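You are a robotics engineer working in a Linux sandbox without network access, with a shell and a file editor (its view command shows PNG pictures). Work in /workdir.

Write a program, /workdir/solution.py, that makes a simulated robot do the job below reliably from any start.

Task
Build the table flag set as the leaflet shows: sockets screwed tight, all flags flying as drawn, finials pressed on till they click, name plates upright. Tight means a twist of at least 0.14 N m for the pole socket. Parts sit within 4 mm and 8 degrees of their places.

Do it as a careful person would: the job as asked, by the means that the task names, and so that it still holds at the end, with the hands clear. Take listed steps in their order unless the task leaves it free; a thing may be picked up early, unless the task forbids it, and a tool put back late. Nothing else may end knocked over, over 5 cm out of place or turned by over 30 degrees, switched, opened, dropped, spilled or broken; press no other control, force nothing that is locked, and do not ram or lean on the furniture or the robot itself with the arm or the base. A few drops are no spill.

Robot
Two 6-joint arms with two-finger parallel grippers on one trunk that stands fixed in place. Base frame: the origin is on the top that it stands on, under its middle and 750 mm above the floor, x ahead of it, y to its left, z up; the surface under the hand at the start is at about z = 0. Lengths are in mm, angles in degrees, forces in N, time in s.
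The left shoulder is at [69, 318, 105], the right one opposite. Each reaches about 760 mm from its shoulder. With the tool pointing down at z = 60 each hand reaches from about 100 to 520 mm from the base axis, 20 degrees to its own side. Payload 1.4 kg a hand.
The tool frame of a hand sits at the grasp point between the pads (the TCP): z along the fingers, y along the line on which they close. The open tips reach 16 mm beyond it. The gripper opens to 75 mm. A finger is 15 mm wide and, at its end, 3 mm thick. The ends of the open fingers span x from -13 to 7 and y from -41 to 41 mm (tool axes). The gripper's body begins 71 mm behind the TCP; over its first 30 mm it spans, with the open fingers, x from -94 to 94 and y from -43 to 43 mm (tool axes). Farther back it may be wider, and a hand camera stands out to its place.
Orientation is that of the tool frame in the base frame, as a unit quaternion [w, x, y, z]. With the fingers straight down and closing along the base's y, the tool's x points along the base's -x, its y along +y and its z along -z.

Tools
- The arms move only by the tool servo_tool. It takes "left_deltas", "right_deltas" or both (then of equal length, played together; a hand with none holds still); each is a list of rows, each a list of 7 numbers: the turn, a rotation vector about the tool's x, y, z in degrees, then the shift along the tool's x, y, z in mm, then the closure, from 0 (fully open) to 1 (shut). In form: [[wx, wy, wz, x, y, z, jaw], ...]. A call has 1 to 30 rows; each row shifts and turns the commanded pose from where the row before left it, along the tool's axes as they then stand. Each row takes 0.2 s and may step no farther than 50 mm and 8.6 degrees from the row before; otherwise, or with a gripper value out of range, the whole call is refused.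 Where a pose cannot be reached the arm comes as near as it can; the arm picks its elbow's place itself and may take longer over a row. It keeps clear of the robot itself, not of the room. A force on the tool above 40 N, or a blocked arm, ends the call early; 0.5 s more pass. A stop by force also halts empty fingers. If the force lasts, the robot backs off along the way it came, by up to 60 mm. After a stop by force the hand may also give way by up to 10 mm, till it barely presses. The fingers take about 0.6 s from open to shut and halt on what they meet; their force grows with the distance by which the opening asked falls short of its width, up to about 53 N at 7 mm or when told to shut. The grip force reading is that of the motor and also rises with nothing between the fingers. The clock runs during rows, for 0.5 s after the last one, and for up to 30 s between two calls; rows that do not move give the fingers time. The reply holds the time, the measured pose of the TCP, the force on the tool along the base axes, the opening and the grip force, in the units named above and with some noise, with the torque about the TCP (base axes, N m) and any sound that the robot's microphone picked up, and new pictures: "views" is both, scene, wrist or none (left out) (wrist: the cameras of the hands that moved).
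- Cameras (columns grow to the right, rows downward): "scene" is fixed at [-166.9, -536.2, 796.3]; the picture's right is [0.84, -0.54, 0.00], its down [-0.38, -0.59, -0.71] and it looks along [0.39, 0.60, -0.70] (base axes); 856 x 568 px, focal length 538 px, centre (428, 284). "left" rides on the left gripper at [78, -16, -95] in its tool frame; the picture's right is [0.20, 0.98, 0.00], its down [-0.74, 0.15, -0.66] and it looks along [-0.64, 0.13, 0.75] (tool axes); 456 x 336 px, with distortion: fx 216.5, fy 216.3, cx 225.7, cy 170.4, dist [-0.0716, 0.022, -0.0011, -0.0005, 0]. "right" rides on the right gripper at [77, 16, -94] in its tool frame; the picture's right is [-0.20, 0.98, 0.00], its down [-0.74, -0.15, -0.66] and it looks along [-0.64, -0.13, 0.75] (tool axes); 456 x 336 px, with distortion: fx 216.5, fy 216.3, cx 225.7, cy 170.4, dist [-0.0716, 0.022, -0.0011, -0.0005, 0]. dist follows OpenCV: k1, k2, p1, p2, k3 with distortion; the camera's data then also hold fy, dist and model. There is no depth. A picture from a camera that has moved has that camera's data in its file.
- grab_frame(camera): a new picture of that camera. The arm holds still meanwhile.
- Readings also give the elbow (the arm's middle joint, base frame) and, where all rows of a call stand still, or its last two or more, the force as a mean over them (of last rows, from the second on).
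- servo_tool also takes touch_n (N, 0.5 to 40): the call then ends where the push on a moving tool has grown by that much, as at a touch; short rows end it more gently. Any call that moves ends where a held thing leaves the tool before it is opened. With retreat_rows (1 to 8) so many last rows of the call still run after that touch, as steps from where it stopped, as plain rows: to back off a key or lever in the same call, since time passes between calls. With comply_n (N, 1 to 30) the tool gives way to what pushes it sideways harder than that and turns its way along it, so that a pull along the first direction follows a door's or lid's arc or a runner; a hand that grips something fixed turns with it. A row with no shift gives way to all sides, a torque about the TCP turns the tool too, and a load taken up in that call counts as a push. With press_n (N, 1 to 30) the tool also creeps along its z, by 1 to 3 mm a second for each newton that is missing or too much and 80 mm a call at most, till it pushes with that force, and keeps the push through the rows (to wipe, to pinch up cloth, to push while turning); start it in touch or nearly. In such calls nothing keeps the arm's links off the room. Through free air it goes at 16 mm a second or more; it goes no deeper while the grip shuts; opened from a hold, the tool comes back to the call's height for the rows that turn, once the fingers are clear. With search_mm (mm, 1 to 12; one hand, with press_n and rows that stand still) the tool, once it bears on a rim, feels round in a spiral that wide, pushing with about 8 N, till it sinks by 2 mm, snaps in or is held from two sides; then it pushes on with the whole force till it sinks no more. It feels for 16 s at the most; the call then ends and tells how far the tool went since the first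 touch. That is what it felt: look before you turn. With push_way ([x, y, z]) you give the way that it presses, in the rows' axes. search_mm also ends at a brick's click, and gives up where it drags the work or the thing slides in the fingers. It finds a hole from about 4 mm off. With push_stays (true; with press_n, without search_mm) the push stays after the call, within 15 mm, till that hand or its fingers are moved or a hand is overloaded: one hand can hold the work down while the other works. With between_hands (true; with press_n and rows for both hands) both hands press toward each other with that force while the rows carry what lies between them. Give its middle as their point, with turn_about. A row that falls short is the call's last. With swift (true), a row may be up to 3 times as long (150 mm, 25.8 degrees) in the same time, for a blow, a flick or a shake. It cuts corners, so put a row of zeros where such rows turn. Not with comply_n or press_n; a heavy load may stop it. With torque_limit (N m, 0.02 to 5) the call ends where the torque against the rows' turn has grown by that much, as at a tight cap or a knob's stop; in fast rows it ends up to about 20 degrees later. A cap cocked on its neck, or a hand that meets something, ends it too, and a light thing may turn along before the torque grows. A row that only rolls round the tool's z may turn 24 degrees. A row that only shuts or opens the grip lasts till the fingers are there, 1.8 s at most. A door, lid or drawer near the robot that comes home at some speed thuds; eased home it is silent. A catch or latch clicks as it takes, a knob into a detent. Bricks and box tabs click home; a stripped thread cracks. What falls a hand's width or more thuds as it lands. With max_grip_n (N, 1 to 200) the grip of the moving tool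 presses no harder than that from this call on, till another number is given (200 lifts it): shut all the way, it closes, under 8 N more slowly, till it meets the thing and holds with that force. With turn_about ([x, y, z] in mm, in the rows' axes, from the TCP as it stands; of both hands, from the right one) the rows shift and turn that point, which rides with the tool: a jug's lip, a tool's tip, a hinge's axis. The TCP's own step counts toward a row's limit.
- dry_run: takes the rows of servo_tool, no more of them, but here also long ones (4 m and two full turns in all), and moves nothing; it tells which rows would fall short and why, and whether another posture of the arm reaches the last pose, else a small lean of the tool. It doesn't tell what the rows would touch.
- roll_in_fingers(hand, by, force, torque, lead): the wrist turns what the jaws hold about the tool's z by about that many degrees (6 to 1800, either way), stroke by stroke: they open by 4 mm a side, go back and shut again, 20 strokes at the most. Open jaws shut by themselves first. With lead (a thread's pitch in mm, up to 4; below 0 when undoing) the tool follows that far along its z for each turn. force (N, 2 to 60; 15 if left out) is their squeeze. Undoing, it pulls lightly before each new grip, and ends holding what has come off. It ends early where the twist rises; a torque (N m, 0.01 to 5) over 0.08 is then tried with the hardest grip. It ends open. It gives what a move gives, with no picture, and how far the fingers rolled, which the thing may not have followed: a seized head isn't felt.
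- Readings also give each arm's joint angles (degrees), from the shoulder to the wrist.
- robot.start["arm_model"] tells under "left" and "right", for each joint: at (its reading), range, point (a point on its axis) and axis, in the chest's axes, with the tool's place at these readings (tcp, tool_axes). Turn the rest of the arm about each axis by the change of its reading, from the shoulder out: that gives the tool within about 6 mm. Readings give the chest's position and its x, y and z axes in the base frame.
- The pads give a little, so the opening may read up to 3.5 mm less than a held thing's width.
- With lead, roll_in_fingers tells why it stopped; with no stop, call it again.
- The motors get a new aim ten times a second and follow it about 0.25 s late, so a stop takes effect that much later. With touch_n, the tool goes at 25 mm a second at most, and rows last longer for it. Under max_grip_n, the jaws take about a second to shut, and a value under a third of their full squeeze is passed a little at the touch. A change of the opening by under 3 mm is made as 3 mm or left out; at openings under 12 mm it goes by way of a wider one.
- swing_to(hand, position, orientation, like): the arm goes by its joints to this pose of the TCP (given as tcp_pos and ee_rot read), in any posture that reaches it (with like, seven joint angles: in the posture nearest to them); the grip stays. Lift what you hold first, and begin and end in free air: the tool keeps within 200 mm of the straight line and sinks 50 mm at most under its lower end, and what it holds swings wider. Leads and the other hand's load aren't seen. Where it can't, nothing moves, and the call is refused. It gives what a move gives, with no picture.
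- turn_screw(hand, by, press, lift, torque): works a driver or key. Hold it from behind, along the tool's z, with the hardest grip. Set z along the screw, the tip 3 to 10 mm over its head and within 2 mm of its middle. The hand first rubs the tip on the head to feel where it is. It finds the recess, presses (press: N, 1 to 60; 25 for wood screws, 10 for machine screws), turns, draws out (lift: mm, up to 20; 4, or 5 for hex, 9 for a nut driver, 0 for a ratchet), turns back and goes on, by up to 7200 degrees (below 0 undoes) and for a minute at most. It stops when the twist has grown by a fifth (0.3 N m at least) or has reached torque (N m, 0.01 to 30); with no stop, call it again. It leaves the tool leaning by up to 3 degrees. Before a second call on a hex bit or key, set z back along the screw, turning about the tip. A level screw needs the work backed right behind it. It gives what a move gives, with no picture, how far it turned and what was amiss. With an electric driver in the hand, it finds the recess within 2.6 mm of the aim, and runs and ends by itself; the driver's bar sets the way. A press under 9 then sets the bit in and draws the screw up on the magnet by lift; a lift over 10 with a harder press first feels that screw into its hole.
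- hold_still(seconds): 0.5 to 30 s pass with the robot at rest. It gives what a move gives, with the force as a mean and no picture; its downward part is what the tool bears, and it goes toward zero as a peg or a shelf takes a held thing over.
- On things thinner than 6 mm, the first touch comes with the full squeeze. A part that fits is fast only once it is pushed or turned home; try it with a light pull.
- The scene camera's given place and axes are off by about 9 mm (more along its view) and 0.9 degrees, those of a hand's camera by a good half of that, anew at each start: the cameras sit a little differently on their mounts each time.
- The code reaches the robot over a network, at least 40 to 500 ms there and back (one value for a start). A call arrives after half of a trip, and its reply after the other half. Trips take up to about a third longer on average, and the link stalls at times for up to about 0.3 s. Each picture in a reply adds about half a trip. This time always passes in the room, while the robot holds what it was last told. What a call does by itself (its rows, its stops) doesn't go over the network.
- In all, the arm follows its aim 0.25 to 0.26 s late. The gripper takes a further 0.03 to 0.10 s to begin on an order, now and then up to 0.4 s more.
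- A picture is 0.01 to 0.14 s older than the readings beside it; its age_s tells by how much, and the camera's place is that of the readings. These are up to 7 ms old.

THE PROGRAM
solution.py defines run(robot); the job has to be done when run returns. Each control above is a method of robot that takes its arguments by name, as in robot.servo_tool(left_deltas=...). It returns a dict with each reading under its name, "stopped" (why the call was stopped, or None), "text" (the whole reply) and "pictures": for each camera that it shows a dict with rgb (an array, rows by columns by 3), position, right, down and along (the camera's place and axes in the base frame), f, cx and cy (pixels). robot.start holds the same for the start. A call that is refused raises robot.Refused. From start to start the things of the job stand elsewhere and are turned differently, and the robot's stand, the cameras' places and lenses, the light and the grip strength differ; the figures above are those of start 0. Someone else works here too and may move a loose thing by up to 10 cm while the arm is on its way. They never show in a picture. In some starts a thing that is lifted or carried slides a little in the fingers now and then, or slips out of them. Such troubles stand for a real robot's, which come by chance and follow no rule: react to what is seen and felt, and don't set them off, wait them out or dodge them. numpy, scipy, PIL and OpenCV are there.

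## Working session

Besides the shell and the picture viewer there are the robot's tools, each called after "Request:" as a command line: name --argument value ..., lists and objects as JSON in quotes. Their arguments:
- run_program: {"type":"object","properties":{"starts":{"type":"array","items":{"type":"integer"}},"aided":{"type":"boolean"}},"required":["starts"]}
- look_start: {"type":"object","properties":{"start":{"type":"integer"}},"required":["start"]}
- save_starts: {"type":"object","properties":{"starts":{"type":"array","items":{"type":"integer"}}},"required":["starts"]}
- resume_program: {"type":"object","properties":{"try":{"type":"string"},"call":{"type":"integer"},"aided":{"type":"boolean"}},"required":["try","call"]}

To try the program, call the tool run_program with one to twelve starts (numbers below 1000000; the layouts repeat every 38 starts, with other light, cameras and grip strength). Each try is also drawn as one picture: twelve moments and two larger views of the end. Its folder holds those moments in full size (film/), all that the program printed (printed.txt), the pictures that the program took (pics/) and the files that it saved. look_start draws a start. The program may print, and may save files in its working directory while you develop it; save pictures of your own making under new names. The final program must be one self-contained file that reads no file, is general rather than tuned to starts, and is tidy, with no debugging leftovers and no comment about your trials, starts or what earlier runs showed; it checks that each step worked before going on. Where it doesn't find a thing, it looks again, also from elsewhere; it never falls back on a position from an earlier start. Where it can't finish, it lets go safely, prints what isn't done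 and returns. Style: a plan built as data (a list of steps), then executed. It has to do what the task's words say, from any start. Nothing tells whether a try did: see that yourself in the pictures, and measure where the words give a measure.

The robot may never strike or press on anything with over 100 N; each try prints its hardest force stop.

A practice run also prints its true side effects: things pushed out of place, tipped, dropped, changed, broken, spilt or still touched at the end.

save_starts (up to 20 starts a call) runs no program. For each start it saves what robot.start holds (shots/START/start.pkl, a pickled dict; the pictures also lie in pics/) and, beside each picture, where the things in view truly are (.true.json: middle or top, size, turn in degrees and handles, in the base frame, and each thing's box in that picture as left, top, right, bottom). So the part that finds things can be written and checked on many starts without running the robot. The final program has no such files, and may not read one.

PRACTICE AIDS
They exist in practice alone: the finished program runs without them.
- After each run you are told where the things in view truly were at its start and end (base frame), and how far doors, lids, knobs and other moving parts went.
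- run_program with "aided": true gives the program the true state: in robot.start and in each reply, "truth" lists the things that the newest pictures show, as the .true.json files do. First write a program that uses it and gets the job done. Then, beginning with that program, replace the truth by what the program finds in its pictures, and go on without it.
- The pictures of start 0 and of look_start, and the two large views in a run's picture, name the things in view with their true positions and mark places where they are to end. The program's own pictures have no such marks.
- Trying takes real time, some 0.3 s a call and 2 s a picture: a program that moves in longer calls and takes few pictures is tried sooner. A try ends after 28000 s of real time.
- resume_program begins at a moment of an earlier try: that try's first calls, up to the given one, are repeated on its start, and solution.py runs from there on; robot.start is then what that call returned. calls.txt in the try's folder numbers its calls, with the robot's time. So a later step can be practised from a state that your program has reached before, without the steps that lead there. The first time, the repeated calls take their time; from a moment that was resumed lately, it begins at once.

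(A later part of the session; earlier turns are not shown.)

```bash
cd /workdir; cat > t55.py <<'E'
from vv import *
import pickle
STARS=np.column_stack(grid((18,21,24),[0],(41.5,44.5,47.5)))
def yellowness(pose,views):
    tot=w=0
    for v in views:
        px=v.pixels(carry(pose,STARS))[None]
        rgb=sample(v.rgb,px)[0]*v.gains+1; say=sample(v.open,px)[0]/255*abs(unit(v.camera[:3,3]-pose[:3,3])@pose[:3,Y])
        tot+=(say*(rgb[:,1]-rgb[:,2])/rgb.sum(1)).sum(); w+=say.sum()
    return tot/(w+1),w/9
ims=[]
for d in sorted(glob.glob('/workdir/runs/03[3-7]_start*')):
    run=d.split('/')[-1]; cs=calls(run); first=None
    for i,c in enumerate(cs):
        th=pickle.load(open(f'{d}/views/{c:04d}.pkl','rb'))['things']
        if any(n=='Chinese flag' and h for n,p,h in th): first=i; break
    if first is None: continue
    v=vload(run,cs[first-1]); flag=next(t for t in v.things if t.kind.name=='Chinese flag'); oth=[t for t in v.things if 'flag' in t.kind.name and 'board' not in t.kind.name and t is not flag]
    views=[vload(run,c).without(oth) for c in cs[first-3:first-1]]
    F=shift(z=60)@turn(X,180)
    h=vload(run,cs[first])
    print(run,'%.3f %.1f'%yellowness(flag.pose,views),'| %.3f %.1f'%yellowness(flag.pose@F,views),'  hand %.3f %.1f'%yellowness(h.held.pose,[h]),'| %.3f %.1f'%yellowness(h.held.pose@F,[h]))
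E
python t55.py
```

```text
036_start46 0.089 0.2 | 0.047 0.3   hand 0.000 0.0 | 0.029 0.4
036_start48 0.236 1.6 | 0.020 1.5   hand 0.243 0.9 | 0.012 0.7
036_start49 0.209 1.4 | 0.017 1.4   hand 0.112 0.4 | 0.009 0.6
036_start50 0.263 1.7 | 0.018 1.5   hand 0.294 0.9 | 0.014 0.8
036_start51 0.198 1.6 | 0.016 1.7   hand 0.117 0.1 | 0.022 0.7
036_start52 0.245 1.6 | 0.017 1.6   hand 0.076 0.4 | 0.027 0.7
036_start53 0.220 0.8 | 0.052 0.9   hand 0.020 0.1 | 0.012 0.6
037_start56 0.243 1.5 | 0.019 1.7   hand 0.184 0.4 | 0.016 0.3
037_start57 0.241 1.6 | 0.011 1.5   hand 0.251 0.9 | 0.008 0.7
037_start58 0.116 1.6 | 0.005 1.4   hand 0.096 1.0 | 0.013 0.8
037_start60 0.017 1.7 | 0.255 1.6   hand 0.006 1.0 | 0.250 0.8
037_start61 0.219 0.8 | 0.063 1.0   hand 0.014 0.1 | 0.002 0.1
037_start62 0.152 1.6 | 0.019 1.6   hand 0.232 0.9 | 0.022 0.7
037_start65 0.190 1.6 | 0.018 1.7   hand 0.104 0.5 | 0.018 0.7
```

```bash
cd /workdir; cp -r src src_037; cat > e3.py <<'E'
from ed import *
# stars
sub('h_search','''def second_opinions(''','''def stars_up(flag, views):
    """The pose of the Chinese flag, turned over if the views show its stars at the other end of the sleeve."""
    def yellowness(at):
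        spots, total, weight = carry(at, np.column_stack(grid((18, 21, 24), [0], (41.5, 44.5, 47.5)))), 0, 1
        for view in views:
            pixels = view.pixels(spots)[None]
            red, green, blue = (sample(view.rgb, pixels)[0] * view.gains + 1).T
            say = sample(view.open, pixels)[0] / 255 * abs(unit(view.camera[:3, 3] - at[:3, 3]) @ at[:3, Y])
            total, weight = total + say @ ((green - blue) / (red + green + blue)), weight + say.sum()
        return total / weight

    over = flag.pose @ shift(z=60) @ turn(X, 180)
    return over if yellowness(over) > yellowness(flag.pose) + 0.02 else flag.pose


def second_opinions(''')
sub('l_handling','''            thing.pose, thing.score = best.pose, best.score
''','''            thing.pose, thing.score = best.pose, best.score
            if kind is FLAGS[0]:
                thing.pose = stars_up(thing, [view.without(cell.all(*FLAGS[1:])) for view in views])
''')
# guard
sub('g_planning','''        own = [gap_between(rough, body[:, :12]) - 4, gap_between(guarded, body[:, 2:3]), gap_between(guarded, GUARDED_FEET),
               1.5''','''        own = [gap_between(rough, body[:, :12]) - 4, gap_between(guarded, body[:, 2:3]), gap_between(guarded, GUARDED_FEET),
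               gap_between(guarded, self.other[:3]) - 36, 1.5''')
sub('m_fitting','''    if force and arm.first_short(aims) is not None:
        arm.shunned.append(posture)
        raise Trouble(f"the {arm.name} arm can't bear down in that posture")
    arm.servo(aims, **options)
''','''    if force and arm.first_short(aims) is not None or arm.drive(aims, **options):
        arm.shunned.append(posture)
        raise Trouble(f"the {arm.name} arm can't bear down in that posture")
''')
# lower
sub('m_fitting','''        if arm.tool[2, 3] - goal[2, 3] > 5:
            arm.servo(arm.aim + SHAKE)
        print("    lower", arm.held.pose[2, 3] - height, offset(arm.tool, top), arm.force, arm.reply[arm.name + "_grasp_force"], arm.width)
''','''        if arm.tool[2, 3] - goal[2, 3] > 5 and arm.held.pose[2, 3] - height < rim - 14:
            arm.servo(arm.aim + SHAKE)
        print("    lower", arm.held.pose[2, 3] - height, offset(arm.tool, top), arm.force, arm.reply[arm.name + "_grasp_force"], arm.width)
        if length(offset(arm.tool, top)[:2]) > 3.9:
            raise Trouble(f"the {arm.held.kind.name} goes down beside its seat")
''')
sub('m_fitting','def lower(arm, rest, drop, **options):','def lower(arm, rest, rim, drop, **options):')
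sub('m_fitting','''"""Slides the held part straight down to the height of a pose, or so near it that it may drop the rest."""''','''"""Slides the held part from a rim that high straight down to the height of a pose, or so near it that it may drop the rest."""''')
sub('o_poles','''    insert(cell, move, cell.base, SOCKET_SEATED + 38 - POLE_SEATED, (1.3, 1.3), 10)
    lower(arm, seat(cell, STUDS[k], POLE_SEATED), 14)
''','''    insert(cell, move, cell.base, SOCKET_DEPTH, (1.3, 1.3), 10, watched=True)
    lower(arm, seat(cell, STUDS[k], POLE_SEATED), SOCKET_DEPTH, 14)
    sight_base(cell, [check_grip(arm)], seat(cell, STUDS[k], POLE_SEATED)[:3, 3])
    astray = (inverse(seat(cell, STUDS[k], POLE_SEATED)) @ pole.pose @ shift(z=SOCKET_DEPTH))[:2, 3]
    print("    pole astray", astray)
    if length(astray) > 8:
        raise Trouble("the pole stands beside its socket")
''')
sub('o_poles','''POLE_SEATED = 36.0
''','''POLE_SEATED, SOCKET_DEPTH = 36.0, 24.0
''')
sub('p_flags','lower(arm, seat(cell, STUDS[k], COLLAR_TOP), 20, max_grip_n=4)','lower(arm, seat(cell, STUDS[k], COLLAR_TOP), POLE_TOP - COLLAR_TOP, 20, max_grip_n=4)')
# fingertip pushes
between('p_flags','def pushing_poses(','def best_push(','')
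between('p_flags','def best_push(','def fit_flag(','''def best_push(cell, k, start, end):
    """An arm and a path of its tool that push the cloth from one angle round to another, or else half of the way."""
    flag, axis, way = cell.mounted[FLAGS[k], k], seat(cell, STUDS[k], CLOTH_TOP), np.sign(end - start)
    axis[:2, 3] = flag.at(0, 0, 52)[:2] if abs(start) < 30 else cell.mounted[POLE, k].at(0, 0, 135)[:2]

    def path(postures, radius, angles):
        return touching_poses(axis @ turn(Z, angles) @ shift(radius) @ turn(Z, 90 - 90 * way), postures, 13)

    choices = []
    for share, radius, arm in itertools.product((1, 0.5), (72, 55, 38), cell.free_arms()):
        if choices and share < 1:
            break
        ends = start - 12 * way, start + share * (end - start)
        space = cell.space(arm, arm.hand(0), [flag])
        space.things.append(obstacle("sleeve", flag.kind.solids[:1], flag.pose))
        cost, posture = best_poke(space, path(POKES, radius, np.linspace(*ends, int(abs(ends[1] - ends[0]) / 25) + 2)), 40)
        if np.isfinite(cost):
            angles = ends[0] + (ends[1] - ends[0]) * np.r_[0, eased(int(abs(ends[1] - ends[0]) / 3) + 3)]
            choices.append((cost + (72 - radius) / 12, arm, path(posture[None], radius, angles)[0]))
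    if not choices:
        raise Trouble(f"no finger gets to the {flag.kind.name}")
    return min(choices, key=lambda choice: choice[0])[1:]


def fly_flag(cell, k, within=2.5, goal=0):
    """Swings a flag round its pole with a fingertip till it flies along the base, or at an angle to it; tells how many pushes that took."""
    flag, end = cell.mounted[FLAGS[k], k], None
    for count in range(8):
        angle, cell.zones = sight_flag(cell, k), []
        if abs(angle - goal) < max(within, 0.7 * count):
            return count
        end = goal if end is None or abs(angle - goal) > 8 else np.clip(end - 0.8 * angle, -5, 5)
        swing = free_swing(cell, flag, k)
        if not swing.min() - 20 < angle < swing.max() + 20:
            angle -= np.sign(angle) * 360
        arm, tools = best_push(cell, k, angle, end)
        print("    push", arm.name, angle, 180 - lean(tools[0]), len(tools))
        cell.go(arm, arm.postures(shift(z=POKE_RISE) @ tools[0]), 0)
        poke(arm, tools)
        flag.pose = seat(cell, STUDS[k], COLLAR_TOP) @ turn(Z, goal)
        cell.zones = [obstacle("swing of the cloth", [lathe([(0, 93), (60, 93)])], flag.pose)]
    raise Trouble(f"the {flag.kind.name} doesn't stay where it is pushed")


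''')
sub('i_cell','''    def holder(self, thing):''','''    def free_arms(self):
        return [arm for arm in self.arms if arm.held is None]

    def holder(self, thing):''')
sub('b_shapes','''FINGER_HULL =''','''SHUT_FINGERS = np.concatenate([FINGER_BALLS, FINGER_BALLS * (1, -1, 1, 1)])
FINGER_HULL =''')
sub('j_moves','''def cheapest(moves):''','''def cheapest(moves):''')
sub('l_handling','''# ---------------------------------------------------------------- getting a part into the right grip
''','''# ---------------------------------------------------------------- pushing with a fingertip

POKES = np.array([turn(Z, towards) @ turn(Y, 180 - tilt) @ turn(Z, roll)
                  for towards in range(0, 360, 20) for tilt in (10, 20, 30, 42, 55) for roll in range(0, 360, 30)])
POKE_RISE, SHOVE = 25.0, 45.0


def touching_poses(faces, postures, dip):
    """For each posture of the shut fingers, the tool's poses as their tips touch upright faces, dipped that far below the top.

    A face's frame sits on its top edge, and its y points the way of the push."""
    tips = moved_balls(postures, SHUT_FINGERS)
    sunk = -dip - (tips[..., 2] - tips[..., 3]).min(-1)
    tips[..., 2] += sunk[:, None]
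    dipped = np.sqrt(np.maximum(tips[..., 3] ** 2 - np.maximum(tips[..., 2], 0) ** 2, 0))
    along, ahead = faces[:, :3, X], faces[:, :3, Y]
    reach = np.where(dipped[..., None] > 0, tips[..., :3] @ ahead.T + dipped[..., None], -np.inf).max(1) + 0.6
    middle = np.average(tips[..., :3], 1, np.broadcast_to(dipped[..., None], tips[..., :3].shape)) @ along.T
    return pose(postures[:, None, :3, :3], faces[:, :3, 3] - middle[..., None] * along - reach[..., None] * ahead + sunk[:, None, None] * UP)


def best_poke(space, paths, most):
    """The cost and the posture of the best of these paths of the tool; only the so many that are easiest to reach are looked at."""
    costs = (180 - lean(paths[:, 0])) / 25 + reach_costs(space.arm, paths.reshape(-1, 4, 4), POKE_RISE).reshape(paths.shape[:2]).max(1)
    paths, costs = cheap_first(paths, costs, most)
    for tools in np.swapaxes(paths, 0, 1):
        free = np.isfinite(costs)
        costs[free] += room_costs(space, tools[free], POKE_RISE) / paths.shape[1]
    return (costs.min(), pose(paths[costs.argmin(), 0, :3, :3])) if len(costs) else (np.inf, None)


def poke(arm, tools):
    """Comes down to the first pose of a path, pushes along it, and leaves upward."""
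    arm.glide(tools[0], 6)
    arm.follow(arm.postures(tools[1:]))
    print("    pushed", offset(arm.tool, tools[-1]))
    arm.glide(shift(*(6 * unit(tools[-2, :3, 3] - tools[-1, :3, 3]) + 2 * UP)) @ arm.tool, 4)
    arm.glide(shift(z=POKE_RISE) @ arm.tool, 8)
    withdraw(arm, 22)


def best_shove(cell, errand):
    """An arm, a path of its tool and the way that a lying thing then goes, for a push to where it is easier to take."""
    thing, others, choices = errand.thing, cell.others(errand.thing), []
    body = carry(thing.pose, thing.kind.solids[0].corners)
    middle, top, height = body.mean(0), body[:, Z].max(), np.ptp(body[:, Z])
    points = np.pad(np.concatenate([thing.kind.corners, thing.kind.balls[:, :3]]), ((0, 0), (0, 1)))
    for face in turn(Z, np.arange(0, 360, 20)):
        way = face[:3, Y]
        slides = pose(position=np.outer(np.linspace(0, SHOVE, 8), way))
        gaps = gap_to_things(moved_balls(shift(z=3) @ slides @ thing.pose, points), others)
        if gaps.min() < min(gaps[0], 1) - 0.7:
            continue
        behind, found = ((middle - body) @ way).max(), []
        faces = shift(*middle[:2], top) @ face @ shift(y=np.array([-behind - 4, SHOVE - height / 2]))
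        for dip, arm in itertools.product((height - 3.5, height - 7, height - 10.5), cell.free_arms()):
            if dip > 1.5 and not any(np.isfinite(cost) for cost, *_ in found if dip < height - 4):
                paths = touching_poses(faces, POKES, dip)
                tips = moved_balls(paths, SHUT_FINGERS)
                paths = paths[(gap_to_things(tips, others).min(1) > 1.5) & (gap_to_things(tips[:, 0], [thing]) > 1)]
                found.append((*best_poke(cell.space(arm, work_hand(arm, 0), [thing]), paths, 300), dip, arm) if len(paths) else (np.inf,))
        cost, *best = min(found, key=lambda choice: choice[0], default=(np.inf,))
        if np.isfinite(cost):
            posture, dip, arm = best
            shoved = Thing(thing.kind, slides[-1] @ thing.pose)
            room = min(other.distance(shoved.middle()[None] + 20 * UP)[0] for other in others if other.kind not in (SOCKET, FINIAL))
            cost += min([14] + [costs.min() for *_, costs in holds(cell, errand, shoved)]) - min(room, 70) / 12 + (height - dip) / 4 + cell.rng.random()
            first, last = touching_poses(faces, posture[None], dip)[0]
            choices.append((cost, arm, nudge(first, offset(last, first) * np.r_[0, eased(14)][:, None]), slides[-1]))
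            print("      shove", heading(face, Y), cost, arm.name, dip, room)
    if not choices:
        raise Trouble(f"no way is found to move the {thing.kind.name}")
    return min(choices, key=lambda choice: choice[0])[1:]


def shove(cell, errand, views):
    """Pushes a thing that no hand gets round to where there is more room."""
    thing = errand.thing
    arm, tools, slide = best_shove(cell, errand)
    before = thing.middle()
    print("    shove", arm.name, before, slide[:3, 3], 180 - lean(tools[0]))
    cell.go(arm, arm.postures(shift(z=POKE_RISE) @ tools[0]), 0)
    confirm(cell, thing, arm.look(), views)
    tools = shift(*thing.middle() - before) @ tools
    arm.line_up(shift(z=14) @ tools[0], -UP, 1.5, 2)
    thing.pose, thing.missed = slide @ thing.pose, ()
    poke(arm, tools)


# ---------------------------------------------------------------- getting a part into the right grip
''')
between('l_handling','''    for _ in range(8):
        holder = cell.holder(thing)''','''        print(f"    move:''','''    shoves = 0
    for _ in range(12):
        holder = cell.holder(thing)
        if not holder:
            views = locate(cell, thing)
            thing.pose = squared_up(thing.pose) if kind in (SOCKET, FINIAL, POLE) else thing.pose
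        move = next_move(cell, errand, thing, len(errand.rests))
        if (not move or len(thing.missed) > 1) and not holder and shoves < 4 and (kind in (SOCKET, FINIAL) or lean(thing.pose) > 45):
            shoves += 1
            if shove(cell, errand, views):
                continue
        if not move:
            raise Trouble(f"no way is found to move the {kind.name}")
''')
sub('l_handling','''    if not choices:
        raise Trouble(f"no way is found to move the {thing.kind.name}")
    return min(choices, key=lambda choice: choice[0])[1:]
''','''    return min(choices, key=lambda choice: choice[0])[1:] if choices else None
''')
sub('l_handling','''    """Pushes a thing that no hand gets round to where there is more room."""
    thing = errand.thing
    arm, tools, slide = best_shove(cell, errand)
    before = thing.middle()
''','''    """Pushes a thing that no hand gets round to where there is more room; tells whether a finger got to it."""
    thing, choice = errand.thing, best_shove(cell, errand)
    if not choice:
        return False
    (arm, tools, slide), before = choice, thing.middle()
''')
sub('l_handling','''    poke(arm, tools)


# ---''','''    poke(arm, tools)
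    return True


# ---''')
sub('r_plates','''    move = fetch(cell, PLATES[k], plate_errand, k)
''','''    plate = cell.all(PLATES[k])[0]
    if not next_move(cell, plate_errand(cell, plate, k), plate, 0):
        fly_flag(cell, 2 * k, 15, 50)  # its cloth may be in the hand's way; the last step swings it home
    move = fetch(cell, PLATES[k], plate_errand, k)
''')
sub('r_plates','arm, plate, level = move.arm, move.arm.held, inverse','arm, level = move.arm, inverse')
E
python e3.py && python build.py && cat > t56.py <<'E'
from off import *
import feas
for run,ck,kind,k in (('037_start57',770,FINIAL,2),('037_start59',625,FLAGS[0],0),('037_start62',839,FINIAL,2),('037_start63',388,SOCKET,2)):
    cell=load(run,ck); print(run); cell.troubles=0
    for t in cell.loose(kind):
        k=[k for k in range(3) if (kind,k) not in cell.mounted][0]
        e=feas.ERR[kind](cell,t,k)
        for n in range(3):
            t0=time.time(); c=best_shove(cell,e)
            if not c: print('none',time.time()-t0); break
            t.pose=c[2]@t.pose; m=next_move(cell,e,t,len(e.rests))
            print(c[0].name,c[2][:3,3],180-lean(c[1][0]),m and m.cost,time.time()-t0)
            if m: break
E
python t56.py
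```

```text
037_start57
      shove 90.0 16.50266634217318 left 14.89735134228767 19.38617267604957
      shove -110.00000000000001 6.002510995977319 left 7.897351342287671 29.748050201028093
left [-15.4 -42.3   0. ] 10.000000000000028 6.360741030954308 4.190161466598511
037_start59
      shove 90.0 22.825224080738806 right 17.62674973984488 22.79343513766915
      shove 49.99999999999998 9.627247514693044 right 10.626749739844879 23.30374838503449
      shove 70.00000000000001 15.105275593266871 right 17.62674973984488 23.063763843235705
right [28.9 34.5  0. ] 10.000000000000028 23.169962457628948 6.0759642124176025
037_start62
      shove 170.0 17.042295253207524 left 15.164096597560693 11.282802123308215
      shove 9.999999999999977 17.77903233043455 left 15.164096597560693 9.224511702892642
left [-44.3   7.8   0. ] 20.0 None 0.9118072986602783
      shove -170.0 15.440041867201174 left 11.664096597560693 20.12385578025294
      shove -10.0 17.83476418074241 left 15.164096597560693 18.065565359837365
left [-44.3  -7.8   0. ] 20.0 32.71636870598017 2.398768663406372
037_start63
none 4.98321270942688
```

```bash
cd /workdir; ls runs/037_start63 | head -50; python - <<'E'
from off import *
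cell=load('037_start63',388)
b=cell.all(POLE_BOARD)[0]
print(b.pose[:3,3],heading(b.pose))
for t in cell.things[3:]:
    print(t.kind.name,t.pose[:3,3],(inverse(b.pose)@t.pose)[:3,3],round(lean(t.pose)))
E
grep -n "TROUBLE\|##\|move:" runs/037_start63/out.txt | head -40
```

```text
calls.txt
ck_0063.pkl
ck_0080.pkl
ck_0220.pkl
ck_0236.pkl
ck_0251.pkl
ck_0365.pkl
ck_0372.pkl
ck_0378.pkl
ck_0382.pkl
ck_0388.pkl
film
film.png
log.pkl
out.txt
pics
printed.txt
solution.py
views
[293.3 394.6  -0.2] 0.06170255245916604
leaflet [450.4 180.6   4. ] [ 156.9 -214.2    2.2] 60
laundry tray [413.2 638.9   4.6] [120.1 244.1   6.1] 1
tray of leads [ 535.2 -302.4    0. ] [ 241.1 -697.3   -5.4] 1
base [245.  121.1   0.6] [ -48.6 -273.5   -1. ] 0
German flag [ 222.3 -131.9   15. ] [ -71.6 -526.5   11.7] 90
Chinese flag [ 237.6 -134.     8.1] [ -56.3 -528.7    4.8] 2
flag board [ 275.4 -182.1   -0.3] [ -18.6 -576.7   -4.1] 0
China plate [ 288.7 -270.2    7.8] [  -5.3 -664.8    3.3] 1
Germany plate [ 283.5 -236.7    7.9] [ -10.5 -631.3    3.7] 1
pole board [293.3 394.6  -0.2] [0. 0. 0.] 0
pole [234.9 464.5   6.3] [-58.4  69.9   7.2] 1
pole [293.3 463.8   6.2] [ 0.1 69.1  6.9] 0
pole [353. 464.   7.] [59.8 69.2  7.5] 0
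socket [375.2 161.3  22.4] [  81.7 -233.6   20.7] 0
socket [279.8 117.3  22.5] [ -13.7 -277.4   20.8] 0
socket [316.2 501.9  26.4] [ 23.  107.1  27.2] 102
finial [241.8 319.4  14.6] [-51.5 -75.3  14.4] 82
finial [248.2 518.4  -2.8] [-45.  123.8  -1.6] 12
finial [348.  258.7  -2.1] [  54.5 -135.9   -3. ] 12
office flag [ 285.2 -300.8   -0.3] [  -8.9 -695.4   -4.9] 1
1:## look round 0
4:## find the parts 0
6:## screw the China socket tight 0
8:    move: left cost 10.2 w 17.3 grasp at [-11.18   0.    35.67] tilt 68 goal [310.    20.     5.61] lean 22
13:    move: left cost 7.4 w 17.3 grasp at [-8.21 -0.22 35.04] tilt 68 goal [310.    20.     5.61] lean 22
18:    move: left cost 0.2 w 17.3 grasp at [ 2.52  1.46 36.  ] tilt 0 goal [376.06 161.    22.38] lean 0
23:    move: left cost 0.0 w 17.3 grasp at [ 2.79  1.43 31.84] tilt 0 goal [376.06 161.    22.38] lean 0
62:## screw the office socket tight 0
64:    move: left cost 10.4 w 17.3 grasp at [-8.08 -4.67 42.37] tilt 52 goal [280.46 117.33  23.07] lean 0
69:TROUBLE at call 235 []
72:## screw the Germany socket tight 0
74:    move: left cost 23.9 w 17.3 grasp at [-8.08 -4.67 42.37] tilt 52 goal [185.2   73.18  23.27] lean 0
79:TROUBLE at call 251 []
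82:## screw the office socket tight 1
84:    move: left cost 21.7 w 17.3 grasp at [-8.96 -5.17 41.08] tilt 60 goal [280.46 117.33  23.07] lean 0
91:    move: left cost 6.5 w 17.3 grasp at [-8.19 -4.97 40.01] tilt 62 goal [370.    60.     5.61] lean 22
96:    move: left cost 0.2 w 17.3 grasp at [-2.06  2.06 36.  ] tilt 0 goal [280.46 117.33  23.07] lean 0
101:    move: left cost 0.0 w 17.3 grasp at [-1.57  1.81 32.01] tilt 0 goal [280.46 117.33  23.07] lean 0
129:## screw the Germany socket tight 1
131:TROUBLE at call 372 []
134:## screw the Germany socket tight 2
137:TROUBLE at call 378 []
140:## screw the Germany socket tight 3
142:TROUBLE at call 382 []
145:## screw the Germany socket tight 4
147:TROUBLE at call 388 []
150:## screw the Germany socket tight 5
152:TROUBLE at call 392 []
154:## end
```

Request:
look_start --start 63

```text
clock: 0.0
left_tcp_pos: [188.1, 629.7, 112.8]
left_ee_rot: [-0.004, -0.003, 1.0, 0.006]
left_wrist_force: [-0.4, 0.3, -1.2]
left_wrist_torque: [0.07, -0.01, 0.01]
left_gripper_width: 75.0
left_grasp_force: 0.0
left_joint angles: [-62.1, 21.9, 0.0, 81.3, 76.5, 90.7, -61.8]
left_elbow: [114.9, 405.0, 349.9]
right_tcp_pos: [397.9, -294.8, 120.7]
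right_ee_rot: [-0.011, 0.002, 1.0, 0.006]
right_wrist_force: [-0.3, 0.9, -0.1]
right_wrist_torque: [0.0, 0.01, -0.02]
right_gripper_width: 75.0
right_grasp_force: 0.1
right_joint angles: [0.5, 26.1, 0.0, 73.6, 81.6, 89.3, 0.6]
right_elbow: [196.0, -299.0, 342.1]
chest position: [-0.2, -0.2, 105.0]
chest axes: [[1.0, 0.0, 0.0], [0.0, 1.0, 0.0], [0.0, 0.0, 1.0]]
pictures: runs/038_start63/pics/000_scene.png, runs/038_start63/pics/000_right.png, runs/038_start63/pics/000_left.png
```

View /workdir/runs/038_start63/pics/000_scene.png

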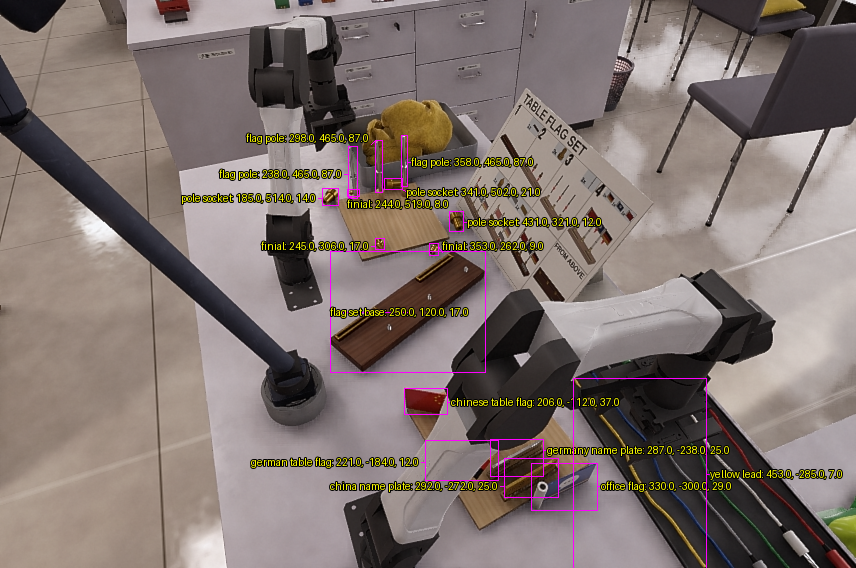

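```bash
cd /workdir; sed -n 62,82p runs/037_start63/out.txt | cut -c1-220; python -c "
from truth import *
for t in things(25):
    if 'socket' in t['name'] or 'finial' in t['name'] or 'pole' in t['name']: print(t['name'],t.get('centre'),t.get('yaw'),t.get('tilt'))
"; python - <<'E'
import sys; sys.path.insert(0,'/workdir')
from tt import *
track('037_start63','socket',60,392,(330,500,120))
E
```

```text
## screw the office socket tight 0
    socket scores 0.79 0.89 (known 0.79 0.89), 1.7 mm from where it was, lean 90
    move: left cost 10.4 w 17.3 grasp at [-8.08 -4.67 42.37] tilt 52 goal [280.46 117.33  23.07] lean 0
    confirmed 0.57 0.94 [-0.27  0.07 -0.25 -1.   -0.83 -0.13]
    pole board seen 0.28 0.57 [-0.05 -1.69  1.1 ] [0.4  0.19 0.52]
      line up 0.4 8.577430929601295 [-2.    1.12  1.59 -2.   -0.29 -2.  ] 117
    pick miss [-14.65  -8.83  11.66  -1.37   0.08  -0.35]
TROUBLE at call 235 []
screw the office socket tight: the fingers missed the socket and shut to 0 mm
== ck 236 clock 758 cpu 99 next 0 screw the Germany socket tight
## screw the Germany socket tight 0
    socket scores 0.73 0.88 (known 0.73 0.88), 0.3 mm from where it was, lean 90
    move: left cost 23.9 w 17.3 grasp at [-8.08 -4.67 42.37] tilt 52 goal [185.2   73.18  23.27] lean 0
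    confirmed 0.55 0.94 [-0.22  0.18 -0.41 -1.4  -0.83 -0.03]
    pole board seen 0.28 0.58 [-0.17 -1.45  1.05] [0.4  0.23 0.25]
      line up 0.4 9.469763232586931 [-2.    1.1   1.85 -2.   -0.26 -2.  ] 59
    pick miss [-16.93  -7.33  12.56  -1.04   0.29  -0.54]
TROUBLE at call 251 []
screw the Germany socket tight: the fingers missed the socket and shut to 0 mm
== ck 251 clock 793 cpu 100 next 0 screw the office socket tight
## screw the office socket tight 1
flag pole [238.0, 465.0, 87.0] -90.0 0
flag pole [298.0, 465.0, 87.0] -90.0 0
flag pole [358.0, 465.0, 87.0] -90.0 0
pole socket [341.0, 502.0, 21.0] -4.0 102
finial [244.0, 519.0, 8.0] 90.0 86
pole socket [185.0, 514.0, 14.0] 135.0 90
finial [245.0, 306.0, 17.0] 87.0 86
pole socket [431.0, 321.0, 12.0] -3.0 101
finial [353.0, 262.0, 9.0] -37.0 85
61 (341, 502, 21, -4, 102); 
```

```bash
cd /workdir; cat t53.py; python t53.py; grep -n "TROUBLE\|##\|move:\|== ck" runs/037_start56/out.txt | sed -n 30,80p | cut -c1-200
```

```text
from truth import *
from S import *
np.set_printoptions(precision=1,suppress=True,linewidth=170)
def fpose(t):
    R=turn(Z,t['yaw'])@turn(X,t['tilt'])
    return shift(*t['centre'])@R@shift(-41.7,0,-30)
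pts=np.column_stack(grid(np.arange(7,91,2),[0],np.arange(2,59,2)))
for s in range(38):
    F=[t for t in things(s) if t['name'].endswith('flag')]
    T=[Thing(FLAGS[0],fpose(t)) for t in F]
    out=[]
    for i,a in enumerate(T):
        for j,b in enumerate(T):
            if i!=j:
                P=carry(inverse(b.pose)@a.pose,pts); d=FLAGS[0].solids[0].distance(P).min(); c=FLAGS[0].solids[1].distance(P).min()
                if d<1.5 or c<3: out.append(f"{F[i]['name'][:3]} cloth->{F[j]['name'][:3]} sleeve {d:.1f} cloth {c:.1f}")
    print(s,len(F),[(int(t['centre'][2]),t['tilt']) for t in F],out)
0 3 [(4, 90), (12, 90), (12, 90)] []
1 3 [(12, 90), (9, 91), (37, 1)] []
2 3 [(8, 90), (9, 91), (12, 89)] []
3 3 [(37, 1), (8, 90), (12, 90)] []
4 3 [(13, 89), (12, 90), (37, 1)] []
5 3 [(12, 90), (37, 1), (6, 92)] []
6 3 [(9, 90), (37, 1), (37, 1)] []
7 3 [(8, 91), (4, 90), (37, 1)] []
8 3 [(37, 2), (4, 90), (37, 1)] []
9 3 [(37, 1), (9, 89), (37, 1)] []
10 3 [(12, 90), (12, 90), (37, 1)] ['off cloth->ger sleeve 24.8 cloth 0.3', 'ger cloth->off sleeve 26.2 cloth 0.6']
11 3 [(12, 90), (37, 1), (4, 90)] []
12 3 [(13, 90), (8, 98), (12, 90)] []
13 3 [(8, 90), (37, 1), (37, 1)] []
14 3 [(12, 90), (37, 1), (13, 90)] []
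15 3 [(37, 2), (9, 91), (37, 1)] []
16 3 [(37, 2), (12, 90), (8, 89)] []
17 3 [(37, 2), (13, 98), (37, 1)] []
18 3 [(13, 88), (16, 90), (37, 1)] ['ger cloth->off sleeve -6.2 cloth 6.5']
19 3 [(13, 89), (9, 91), (13, 90)] []
20 3 [(12, 90), (8, 90), (12, 90)] []
21 3 [(14, 97), (12, 90), (37, 1)] []
22 3 [(16, 90), (37, 1), (14, 90)] ['chi cloth->ger sleeve -5.3 cloth 1.4', 'ger cloth->chi sleeve 23.4 cloth 1.4']
23 3 [(37, 1), (37, 1), (9, 90)] ['ger cloth->chi sleeve -0.2 cloth 2.7']
24 3 [(4, 90), (37, 1), (12, 90)] []
25 3 [(37, 2), (29, 1), (12, 90)] []
26 3 [(9, 90), (12, 90), (37, 1)] []
27 3 [(8, 90), (12, 90), (37, 1)] []
28 3 [(10, 85), (37, 1), (37, 1)] []
29 3 [(12, 90), (12, 90), (37, 1)] []
30 3 [(37, 1), (37, 1), (13, 90)] []
31 3 [(10, 98), (9, 91), (37, 1)] []
32 3 [(13, 90), (4, 90), (37, 1)] []
33 3 [(12, 90), (12, 90), (9, 90)] []
34 3 [(37, 2), (34, 7), (37, 1)] []
35 3 [(9, 90), (12, 90), (37, 1)] []
36 3 [(16, 89), (15, 90), (16, 90)] ['chi cloth->ger sleeve -6.8 cloth -0.3', 'off cloth->ger sleeve -6.3 cloth 0.4', 'ger cloth->chi sleeve 39.2 cloth -0.3', 'ger cloth->off sleeve -6.2 cloth 0.4']
37 3 [(4, 90), (37, 1), (37, 1)] []
124:    move: left cost 0.3 w 17.3 grasp at [ 1.45 -2.52 36.  ] tilt 0 goal [234.2  -23.69  22.33] lean 0
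129:    move: left cost 0.0 w 17.3 grasp at [ 0.74 -1.65 33.64] tilt 0 goal [234.2  -23.69  22.33] lean 0
165:== ck 449 clock 1243 cpu 82 next 0 stand the China pole in its socket
166:## stand the China pole in its socket 0
168:    move: left cost 0.2 w 7.7 grasp at [-1.41  0.81 62.47] tilt 40 goal [441.89  17.62  37.22] lean 0
175:    move: left cost 0.0 w 7.7 grasp at [-1.95  0.84 61.2 ] tilt 40 goal [441.89  17.62  37.22] lean 0
188:== ck 480 clock 1319 cpu 85 next 0 stand the office pole in its socket
189:## stand the office pole in its socket 0
191:    move: left cost 0.0 w 7.7 grasp at [ 1.87  3.24 69.52] tilt 60 goal [338.02  -3.97  36.47] lean 0
198:    move: left cost 0.0 w 7.7 grasp at [ 1.8   3.22 69.21] tilt 62 goal [338.02  -3.97  36.47] lean 0
211:== ck 510 clock 1391 cpu 88 next 0 stand the Germany pole in its socket
212:## stand the Germany pole in its socket 0
214:    move: left cost 0.0 w 7.7 grasp at [ 2.36  1.36 62.09] tilt 50 goal [235.08 -24.31  36.36] lean 0
222:    move: left cost 0.0 w 7.7 grasp at [-0.33  0.01 61.35] tilt 49 goal [235.08 -24.31  36.36] lean 0
235:== ck 541 clock 1463 cpu 91 next 0 fly the Germany flag
236:## fly the Germany flag 0
237:TROUBLE at call 541 []
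239:== ck 541 clock 1463 cpu 91 next 0 fly the office flag
240:## fly the office flag 0
241:TROUBLE at call 541 []
243:== ck 541 clock 1463 cpu 91 next 0 fly the China flag
244:## fly the China flag 0
246:    move: right cost 10.7 w 14.6 grasp at [-4.33 13.34 35.33] tilt 70 goal [440.85  17.85 120.01] lean 0
253:    move: right cost 3.7 w 14.6 grasp at [-5.78 15.97 37.07] tilt 70 goal [440.85  17.85 120.01] lean 0
270:== ck 589 clock 1581 cpu 94 next 0 fly the Germany flag
271:## fly the Germany flag 1
273:    move: right cost 1.7 w 1.2 grasp at [31.91 -0.   50.64] tilt 40 goal [235.08 -24.07 119.71] lean 0
280:    move: right cost 0.4 w 1.2 grasp at [30.77 -0.22 48.  ] tilt 41 goal [235.08 -24.07 119.71] lean 0
293:== ck 625 clock 1680 cpu 103 next 0 fly the office flag
294:## fly the office flag 1
301:TROUBLE at call 651 []
303:== ck 651 clock 1739 cpu 109 next 0 fly the office flag
304:## fly the office flag 2
314:TROUBLE at call 743 []
316:== ck 743 clock 2017 cpu 143 next 0 fly the office flag
317:## fly the office flag 3
323:TROUBLE at call 828 []
325:== ck 828 clock 2296 cpu 182 next 0 fly the office flag
326:## fly the office flag 4
333:TROUBLE at call 907 []
335:== ck 907 clock 2529 cpu 211 next 0 fly the office flag
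336:## fly the office flag 5
341:TROUBLE at call 928 ['stops so far: 1, the hardest at 49 N']
343:## end
```

```bash
cd /workdir; python - <<'E'
from tt import *
for n in ('german table','office flag'): print(n); track('037_start56',n,540,700)
print([c for c in vcalls('037_start56') if 585<c<655])
for n in ('german table','chinese table'): print(n); track('037_start60',n,400,1000)
E
python vv.py 037_start56 German 90 4 589 -651; grep -n "TROUBLE\|##\|move:\|== ck" runs/037_start60/out.txt | sed -n 40,90p | cut -c1-200
```

```text
german table
541 (348, -252, 37, -89, 1); 555 (348, -252, 37, -90, 2); 604 (348, -252, 76, -90, 2); 609 (206, -32, 230, -168, 0); 611 (206, -33, 230, -168, 0); 622 (204, -33, 146, -168, 3); 
office flag
541 (308, -306, 16, -179, 90); 555 (307, -305, 15, -180, 90); 604 (307, -305, 54, -180, 90); 609 (144, -4, 210, 102, 91); 622 (144, -4, 122, 102, 87); 
[586, 589, 591, 595, 598, 604, 609, 611, 622, 625, 628, 630, 632, 634, 636, 639, 641, 643, 645, 647, 649, 651, 653]
german table
415 (387, -253, 14, 141, 90); 551 (387, -254, 51, 141, 90); 555 (151, 84, 40, 151, 91); 563 (152, 85, 6, 152, 90); 575 (144, 86, 6, 151, 90); 654 (142, 81, 40, 152, 89); 658 (327, 60, 180, 54, 68); 661 (326, 60, 179, 54, 68); 677 (340, 129, 33, -103, 93); 787 (342, 125, 74, -100, 99); 789 (332, 105, 36, -98, 83); 860 (335, 98, 34, -78, 91); 871 (339, 105, 56, -73, 110); 873 (335, 93, 33, -76, 90); 882 (336, 92, 33, -74, 90); 909 (313, 115, 28, -68, 87); 917 (313, 114, 26, -68, 83); 921 (312, 114, 26, -65, 85); 
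chinese table
415 (437, -245, 16, -107, 90); 551 (437, -246, 53, -107, 90); 555 (199, 101, 40, -96, 89); 563 (200, 102, 8, -96, 90); 575 (192, 103, 8, -96, 90); 654 (189, 98, 44, -96, 90); 658 (350, 64, 225, -149, 165); 661 (349, 64, 224, -149, 165); 677 (384, 151, 20, 145, 73); 787 (383, 147, 55, 145, 67); 789 (375, 133, 33, 151, 84); 860 (365, 139, 32, 170, 89); 871 (365, 138, 28, 166, 64); 873 (363, 135, 32, 172, 90); 882 (363, 135, 32, 175, 90); 909 (336, 159, 17, -178, 73); 917 (335, 160, 19, -177, 80); 921 (332, 160, 17, -174, 75); 
246:TROUBLE at call 575 []
248:== ck 575 clock 1673 cpu 118 next 0 fly the office flag
249:## fly the office flag 0
252:    move: right cost 1.1 w 14.6 grasp at [ 5.08 -1.36 36.81] tilt 40 goal [304.57   3.57 119.05] lean 0
259:    move: right cost 0.8 w 14.6 grasp at [ 5.26 -1.36 34.55] tilt 40 goal [304.57   3.57 119.05] lean 0
272:== ck 614 clock 1779 cpu 125 next 0 fly the China flag
273:## fly the China flag 0
277:    move: left cost 7.6 w 14.6 grasp at [ -4.37 -13.46  32.07] tilt 80 goal [380.96  75.61 118.91] lean 0
283:    move: left cost 0.7 w 14.6 grasp at [ -9.52 -13.65  35.19] tilt 66 goal [380.96  75.61 118.91] lean 0
317:TROUBLE at call 754 []
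319:== ck 754 clock 2212 cpu 143 next 0 fly the Germany flag
320:## fly the Germany flag 1
326:    move: left cost 19.5 w 60 grasp at [ -0.47 -12.04  30.  ] tilt 90 goal [156.94 129.37  16.86] lean 90
331:    move: left cost 17.8 w 60 grasp at [ -1.37 -16.07  29.2 ] tilt 94 goal [180.    40.18  16.86] lean 90
332:TROUBLE at call 788 ['stopped in row 9 (left hand): the held thing left the tool; the commanded pose is now the measured one']
336:TROUBLE at call 789 []
338:== ck 789 clock 2317 cpu 154 next 0 fly the Germany flag
339:## fly the Germany flag 2
340:TROUBLE at call 789 []
342:TROUBLE at call 790 []
344:== ck 790 clock 2319 cpu 155 next 0 fly the China flag
345:## fly the China flag 1
354:TROUBLE at call 813 []
356:== ck 813 clock 2396 cpu 160 next 0 fly the China flag
357:## fly the China flag 2
365:    move: left cost 13.3 w 14.6 grasp at [-4.56 14.03 23.37] tilt 70 goal [380.96  75.61 118.91] lean 0
366:TROUBLE at call 846 []
368:== ck 846 clock 2512 cpu 173 next 0 fly the Germany flag
369:## fly the Germany flag 3
372:    move: left cost 12.2 w 14.6 grasp at [ -4.2  -12.93  29.37] tilt 90 goal [228.18 -68.47 119.19] lean 0
376:TROUBLE at call 859 ['stopped in row 4 (left hand): the held thing left the tool; the commanded pose is now the measured one']
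378:TROUBLE at call 860 []
380:== ck 860 clock 2547 cpu 176 next 0 fly the China flag
381:## fly the China flag 3
385:TROUBLE at call 871 []
387:== ck 871 clock 2580 cpu 181 next 0 fly the Germany flag
388:## fly the Germany flag 4
396:    move: left cost 13.0 w 14.6 grasp at [ -4.2  -12.93  17.37] tilt 90 goal [228.18 -68.47 119.19] lean 0
400:TROUBLE at call 906 []
402:== ck 907 clock 2710 cpu 205 next 0 fly the China flag
403:## fly the China flag 4
414:TROUBLE at call 1003 []
416:== ck 1003 clock 3059 cpu 281 next 0 fly the Germany flag
417:## fly the Germany flag 5
425:TROUBLE at call 1033 []
427:== ck 1033 clock 3183 cpu 308 next 0 fly the China flag
428:## fly the China flag 5
436:    move: left cost 8.3 w 14.6 grasp at [-5.06 12.52 31.74] tilt 80 goal [380.96  75.61 118.91] lean 0
443:    move: left cost 3.4 w 14.6 grasp at [-7.36 14.47 33.47] tilt 75 goal [380.96  75.61 118.91] lean 0
481:TROUBLE at call 1191 []
483:## end
```

View /workdir/v/a.png

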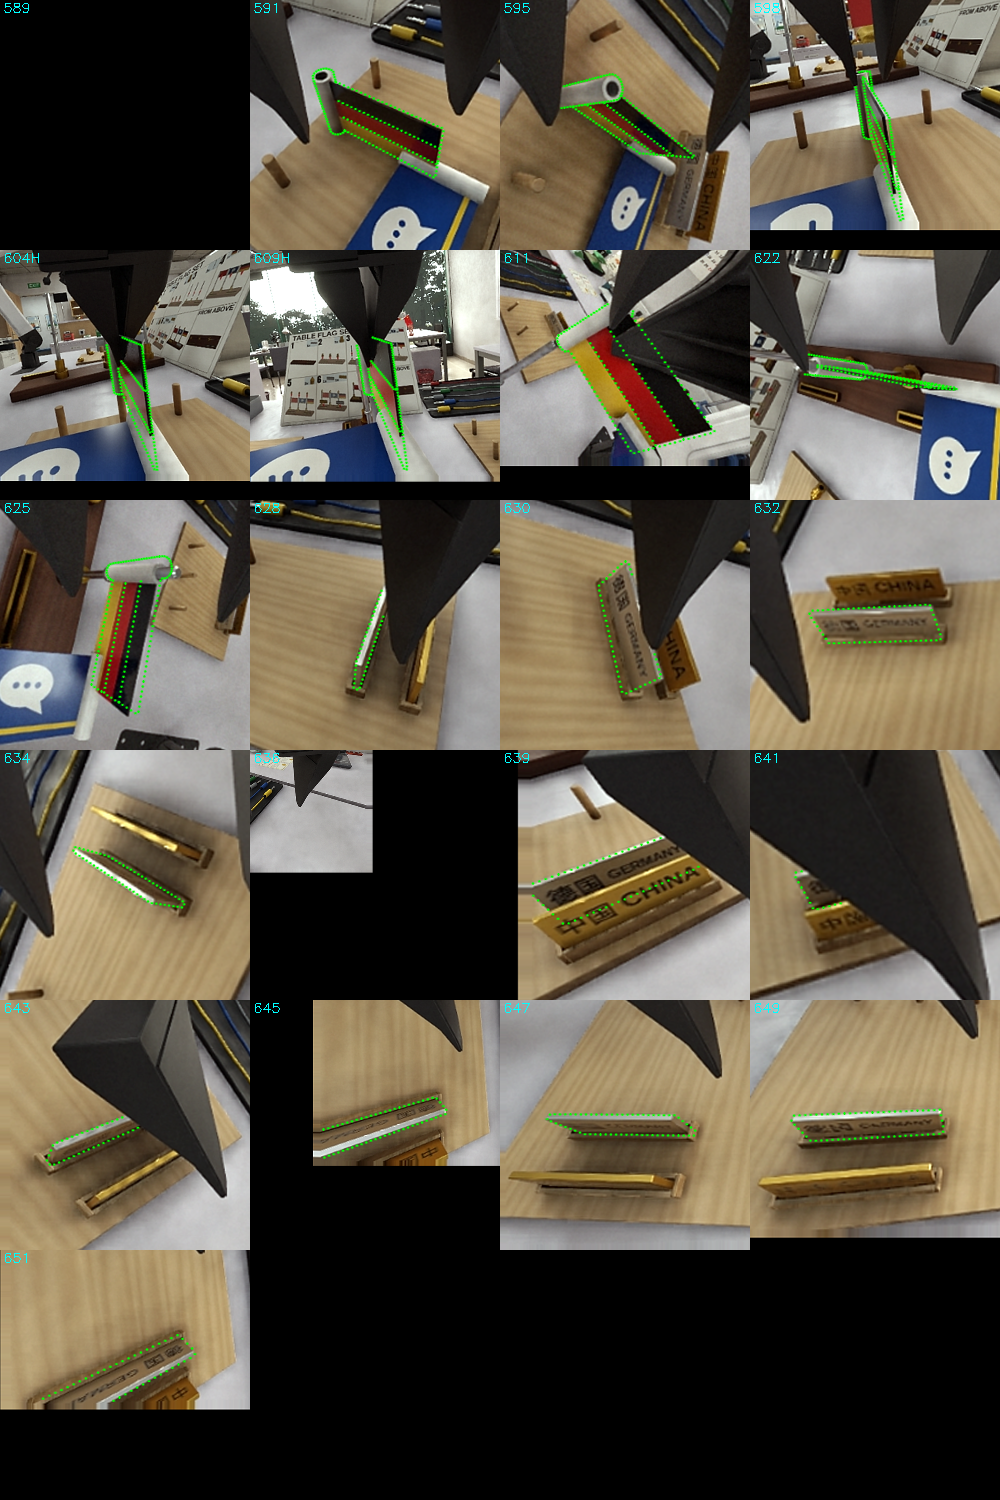

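```bash
cd /workdir; grep -n "load=False\|\.hand(" src/*.py | cut -c1-170; cat build.py
```

```text
src/g_planning.py:36:        rough = other.hand(other.width)[2 * len(FINGER_BALLS) - 1:]
src/i_cell.py:42:        return Space(arm, things, other, posture, arm.hand(max(arm.width, arm.opening)) if hand is None else hand)
src/i_cell.py:74:        space = self.space(arm, None if opening is None else arm.hand(max(opening, arm.width)))
src/i_cell.py:141:            balls = np.concatenate([self.busy.body(self.busy.joints), moved_balls(self.busy.tool, self.busy.hand(0, load=False)[2 * len(FINGER_BALLS):])
src/i_cell.py:173:                good = good[self.space(arm, None if arm.held else arm.hand(OPENING)).clearance(postures[good]) > TRAVEL_MARGIN]
src/j_moves.py:54:    balls = arm.hand(opening, load=False)
src/p_flags.py:93:        space = cell.space(arm, arm.hand(0), [flag])
import sys,glob
def build(extra=(),out='solution.py'):
    s=''.join(open(f).read() for f in sorted(glob.glob('/workdir/src/*.py')))
    for f in extra: s+='\n\n'+open(f).read()
    open('/workdir/'+out,'w').write(s)
if __name__=='__main__':
    build(sys.argv[1:]); build((),'S.py')
```

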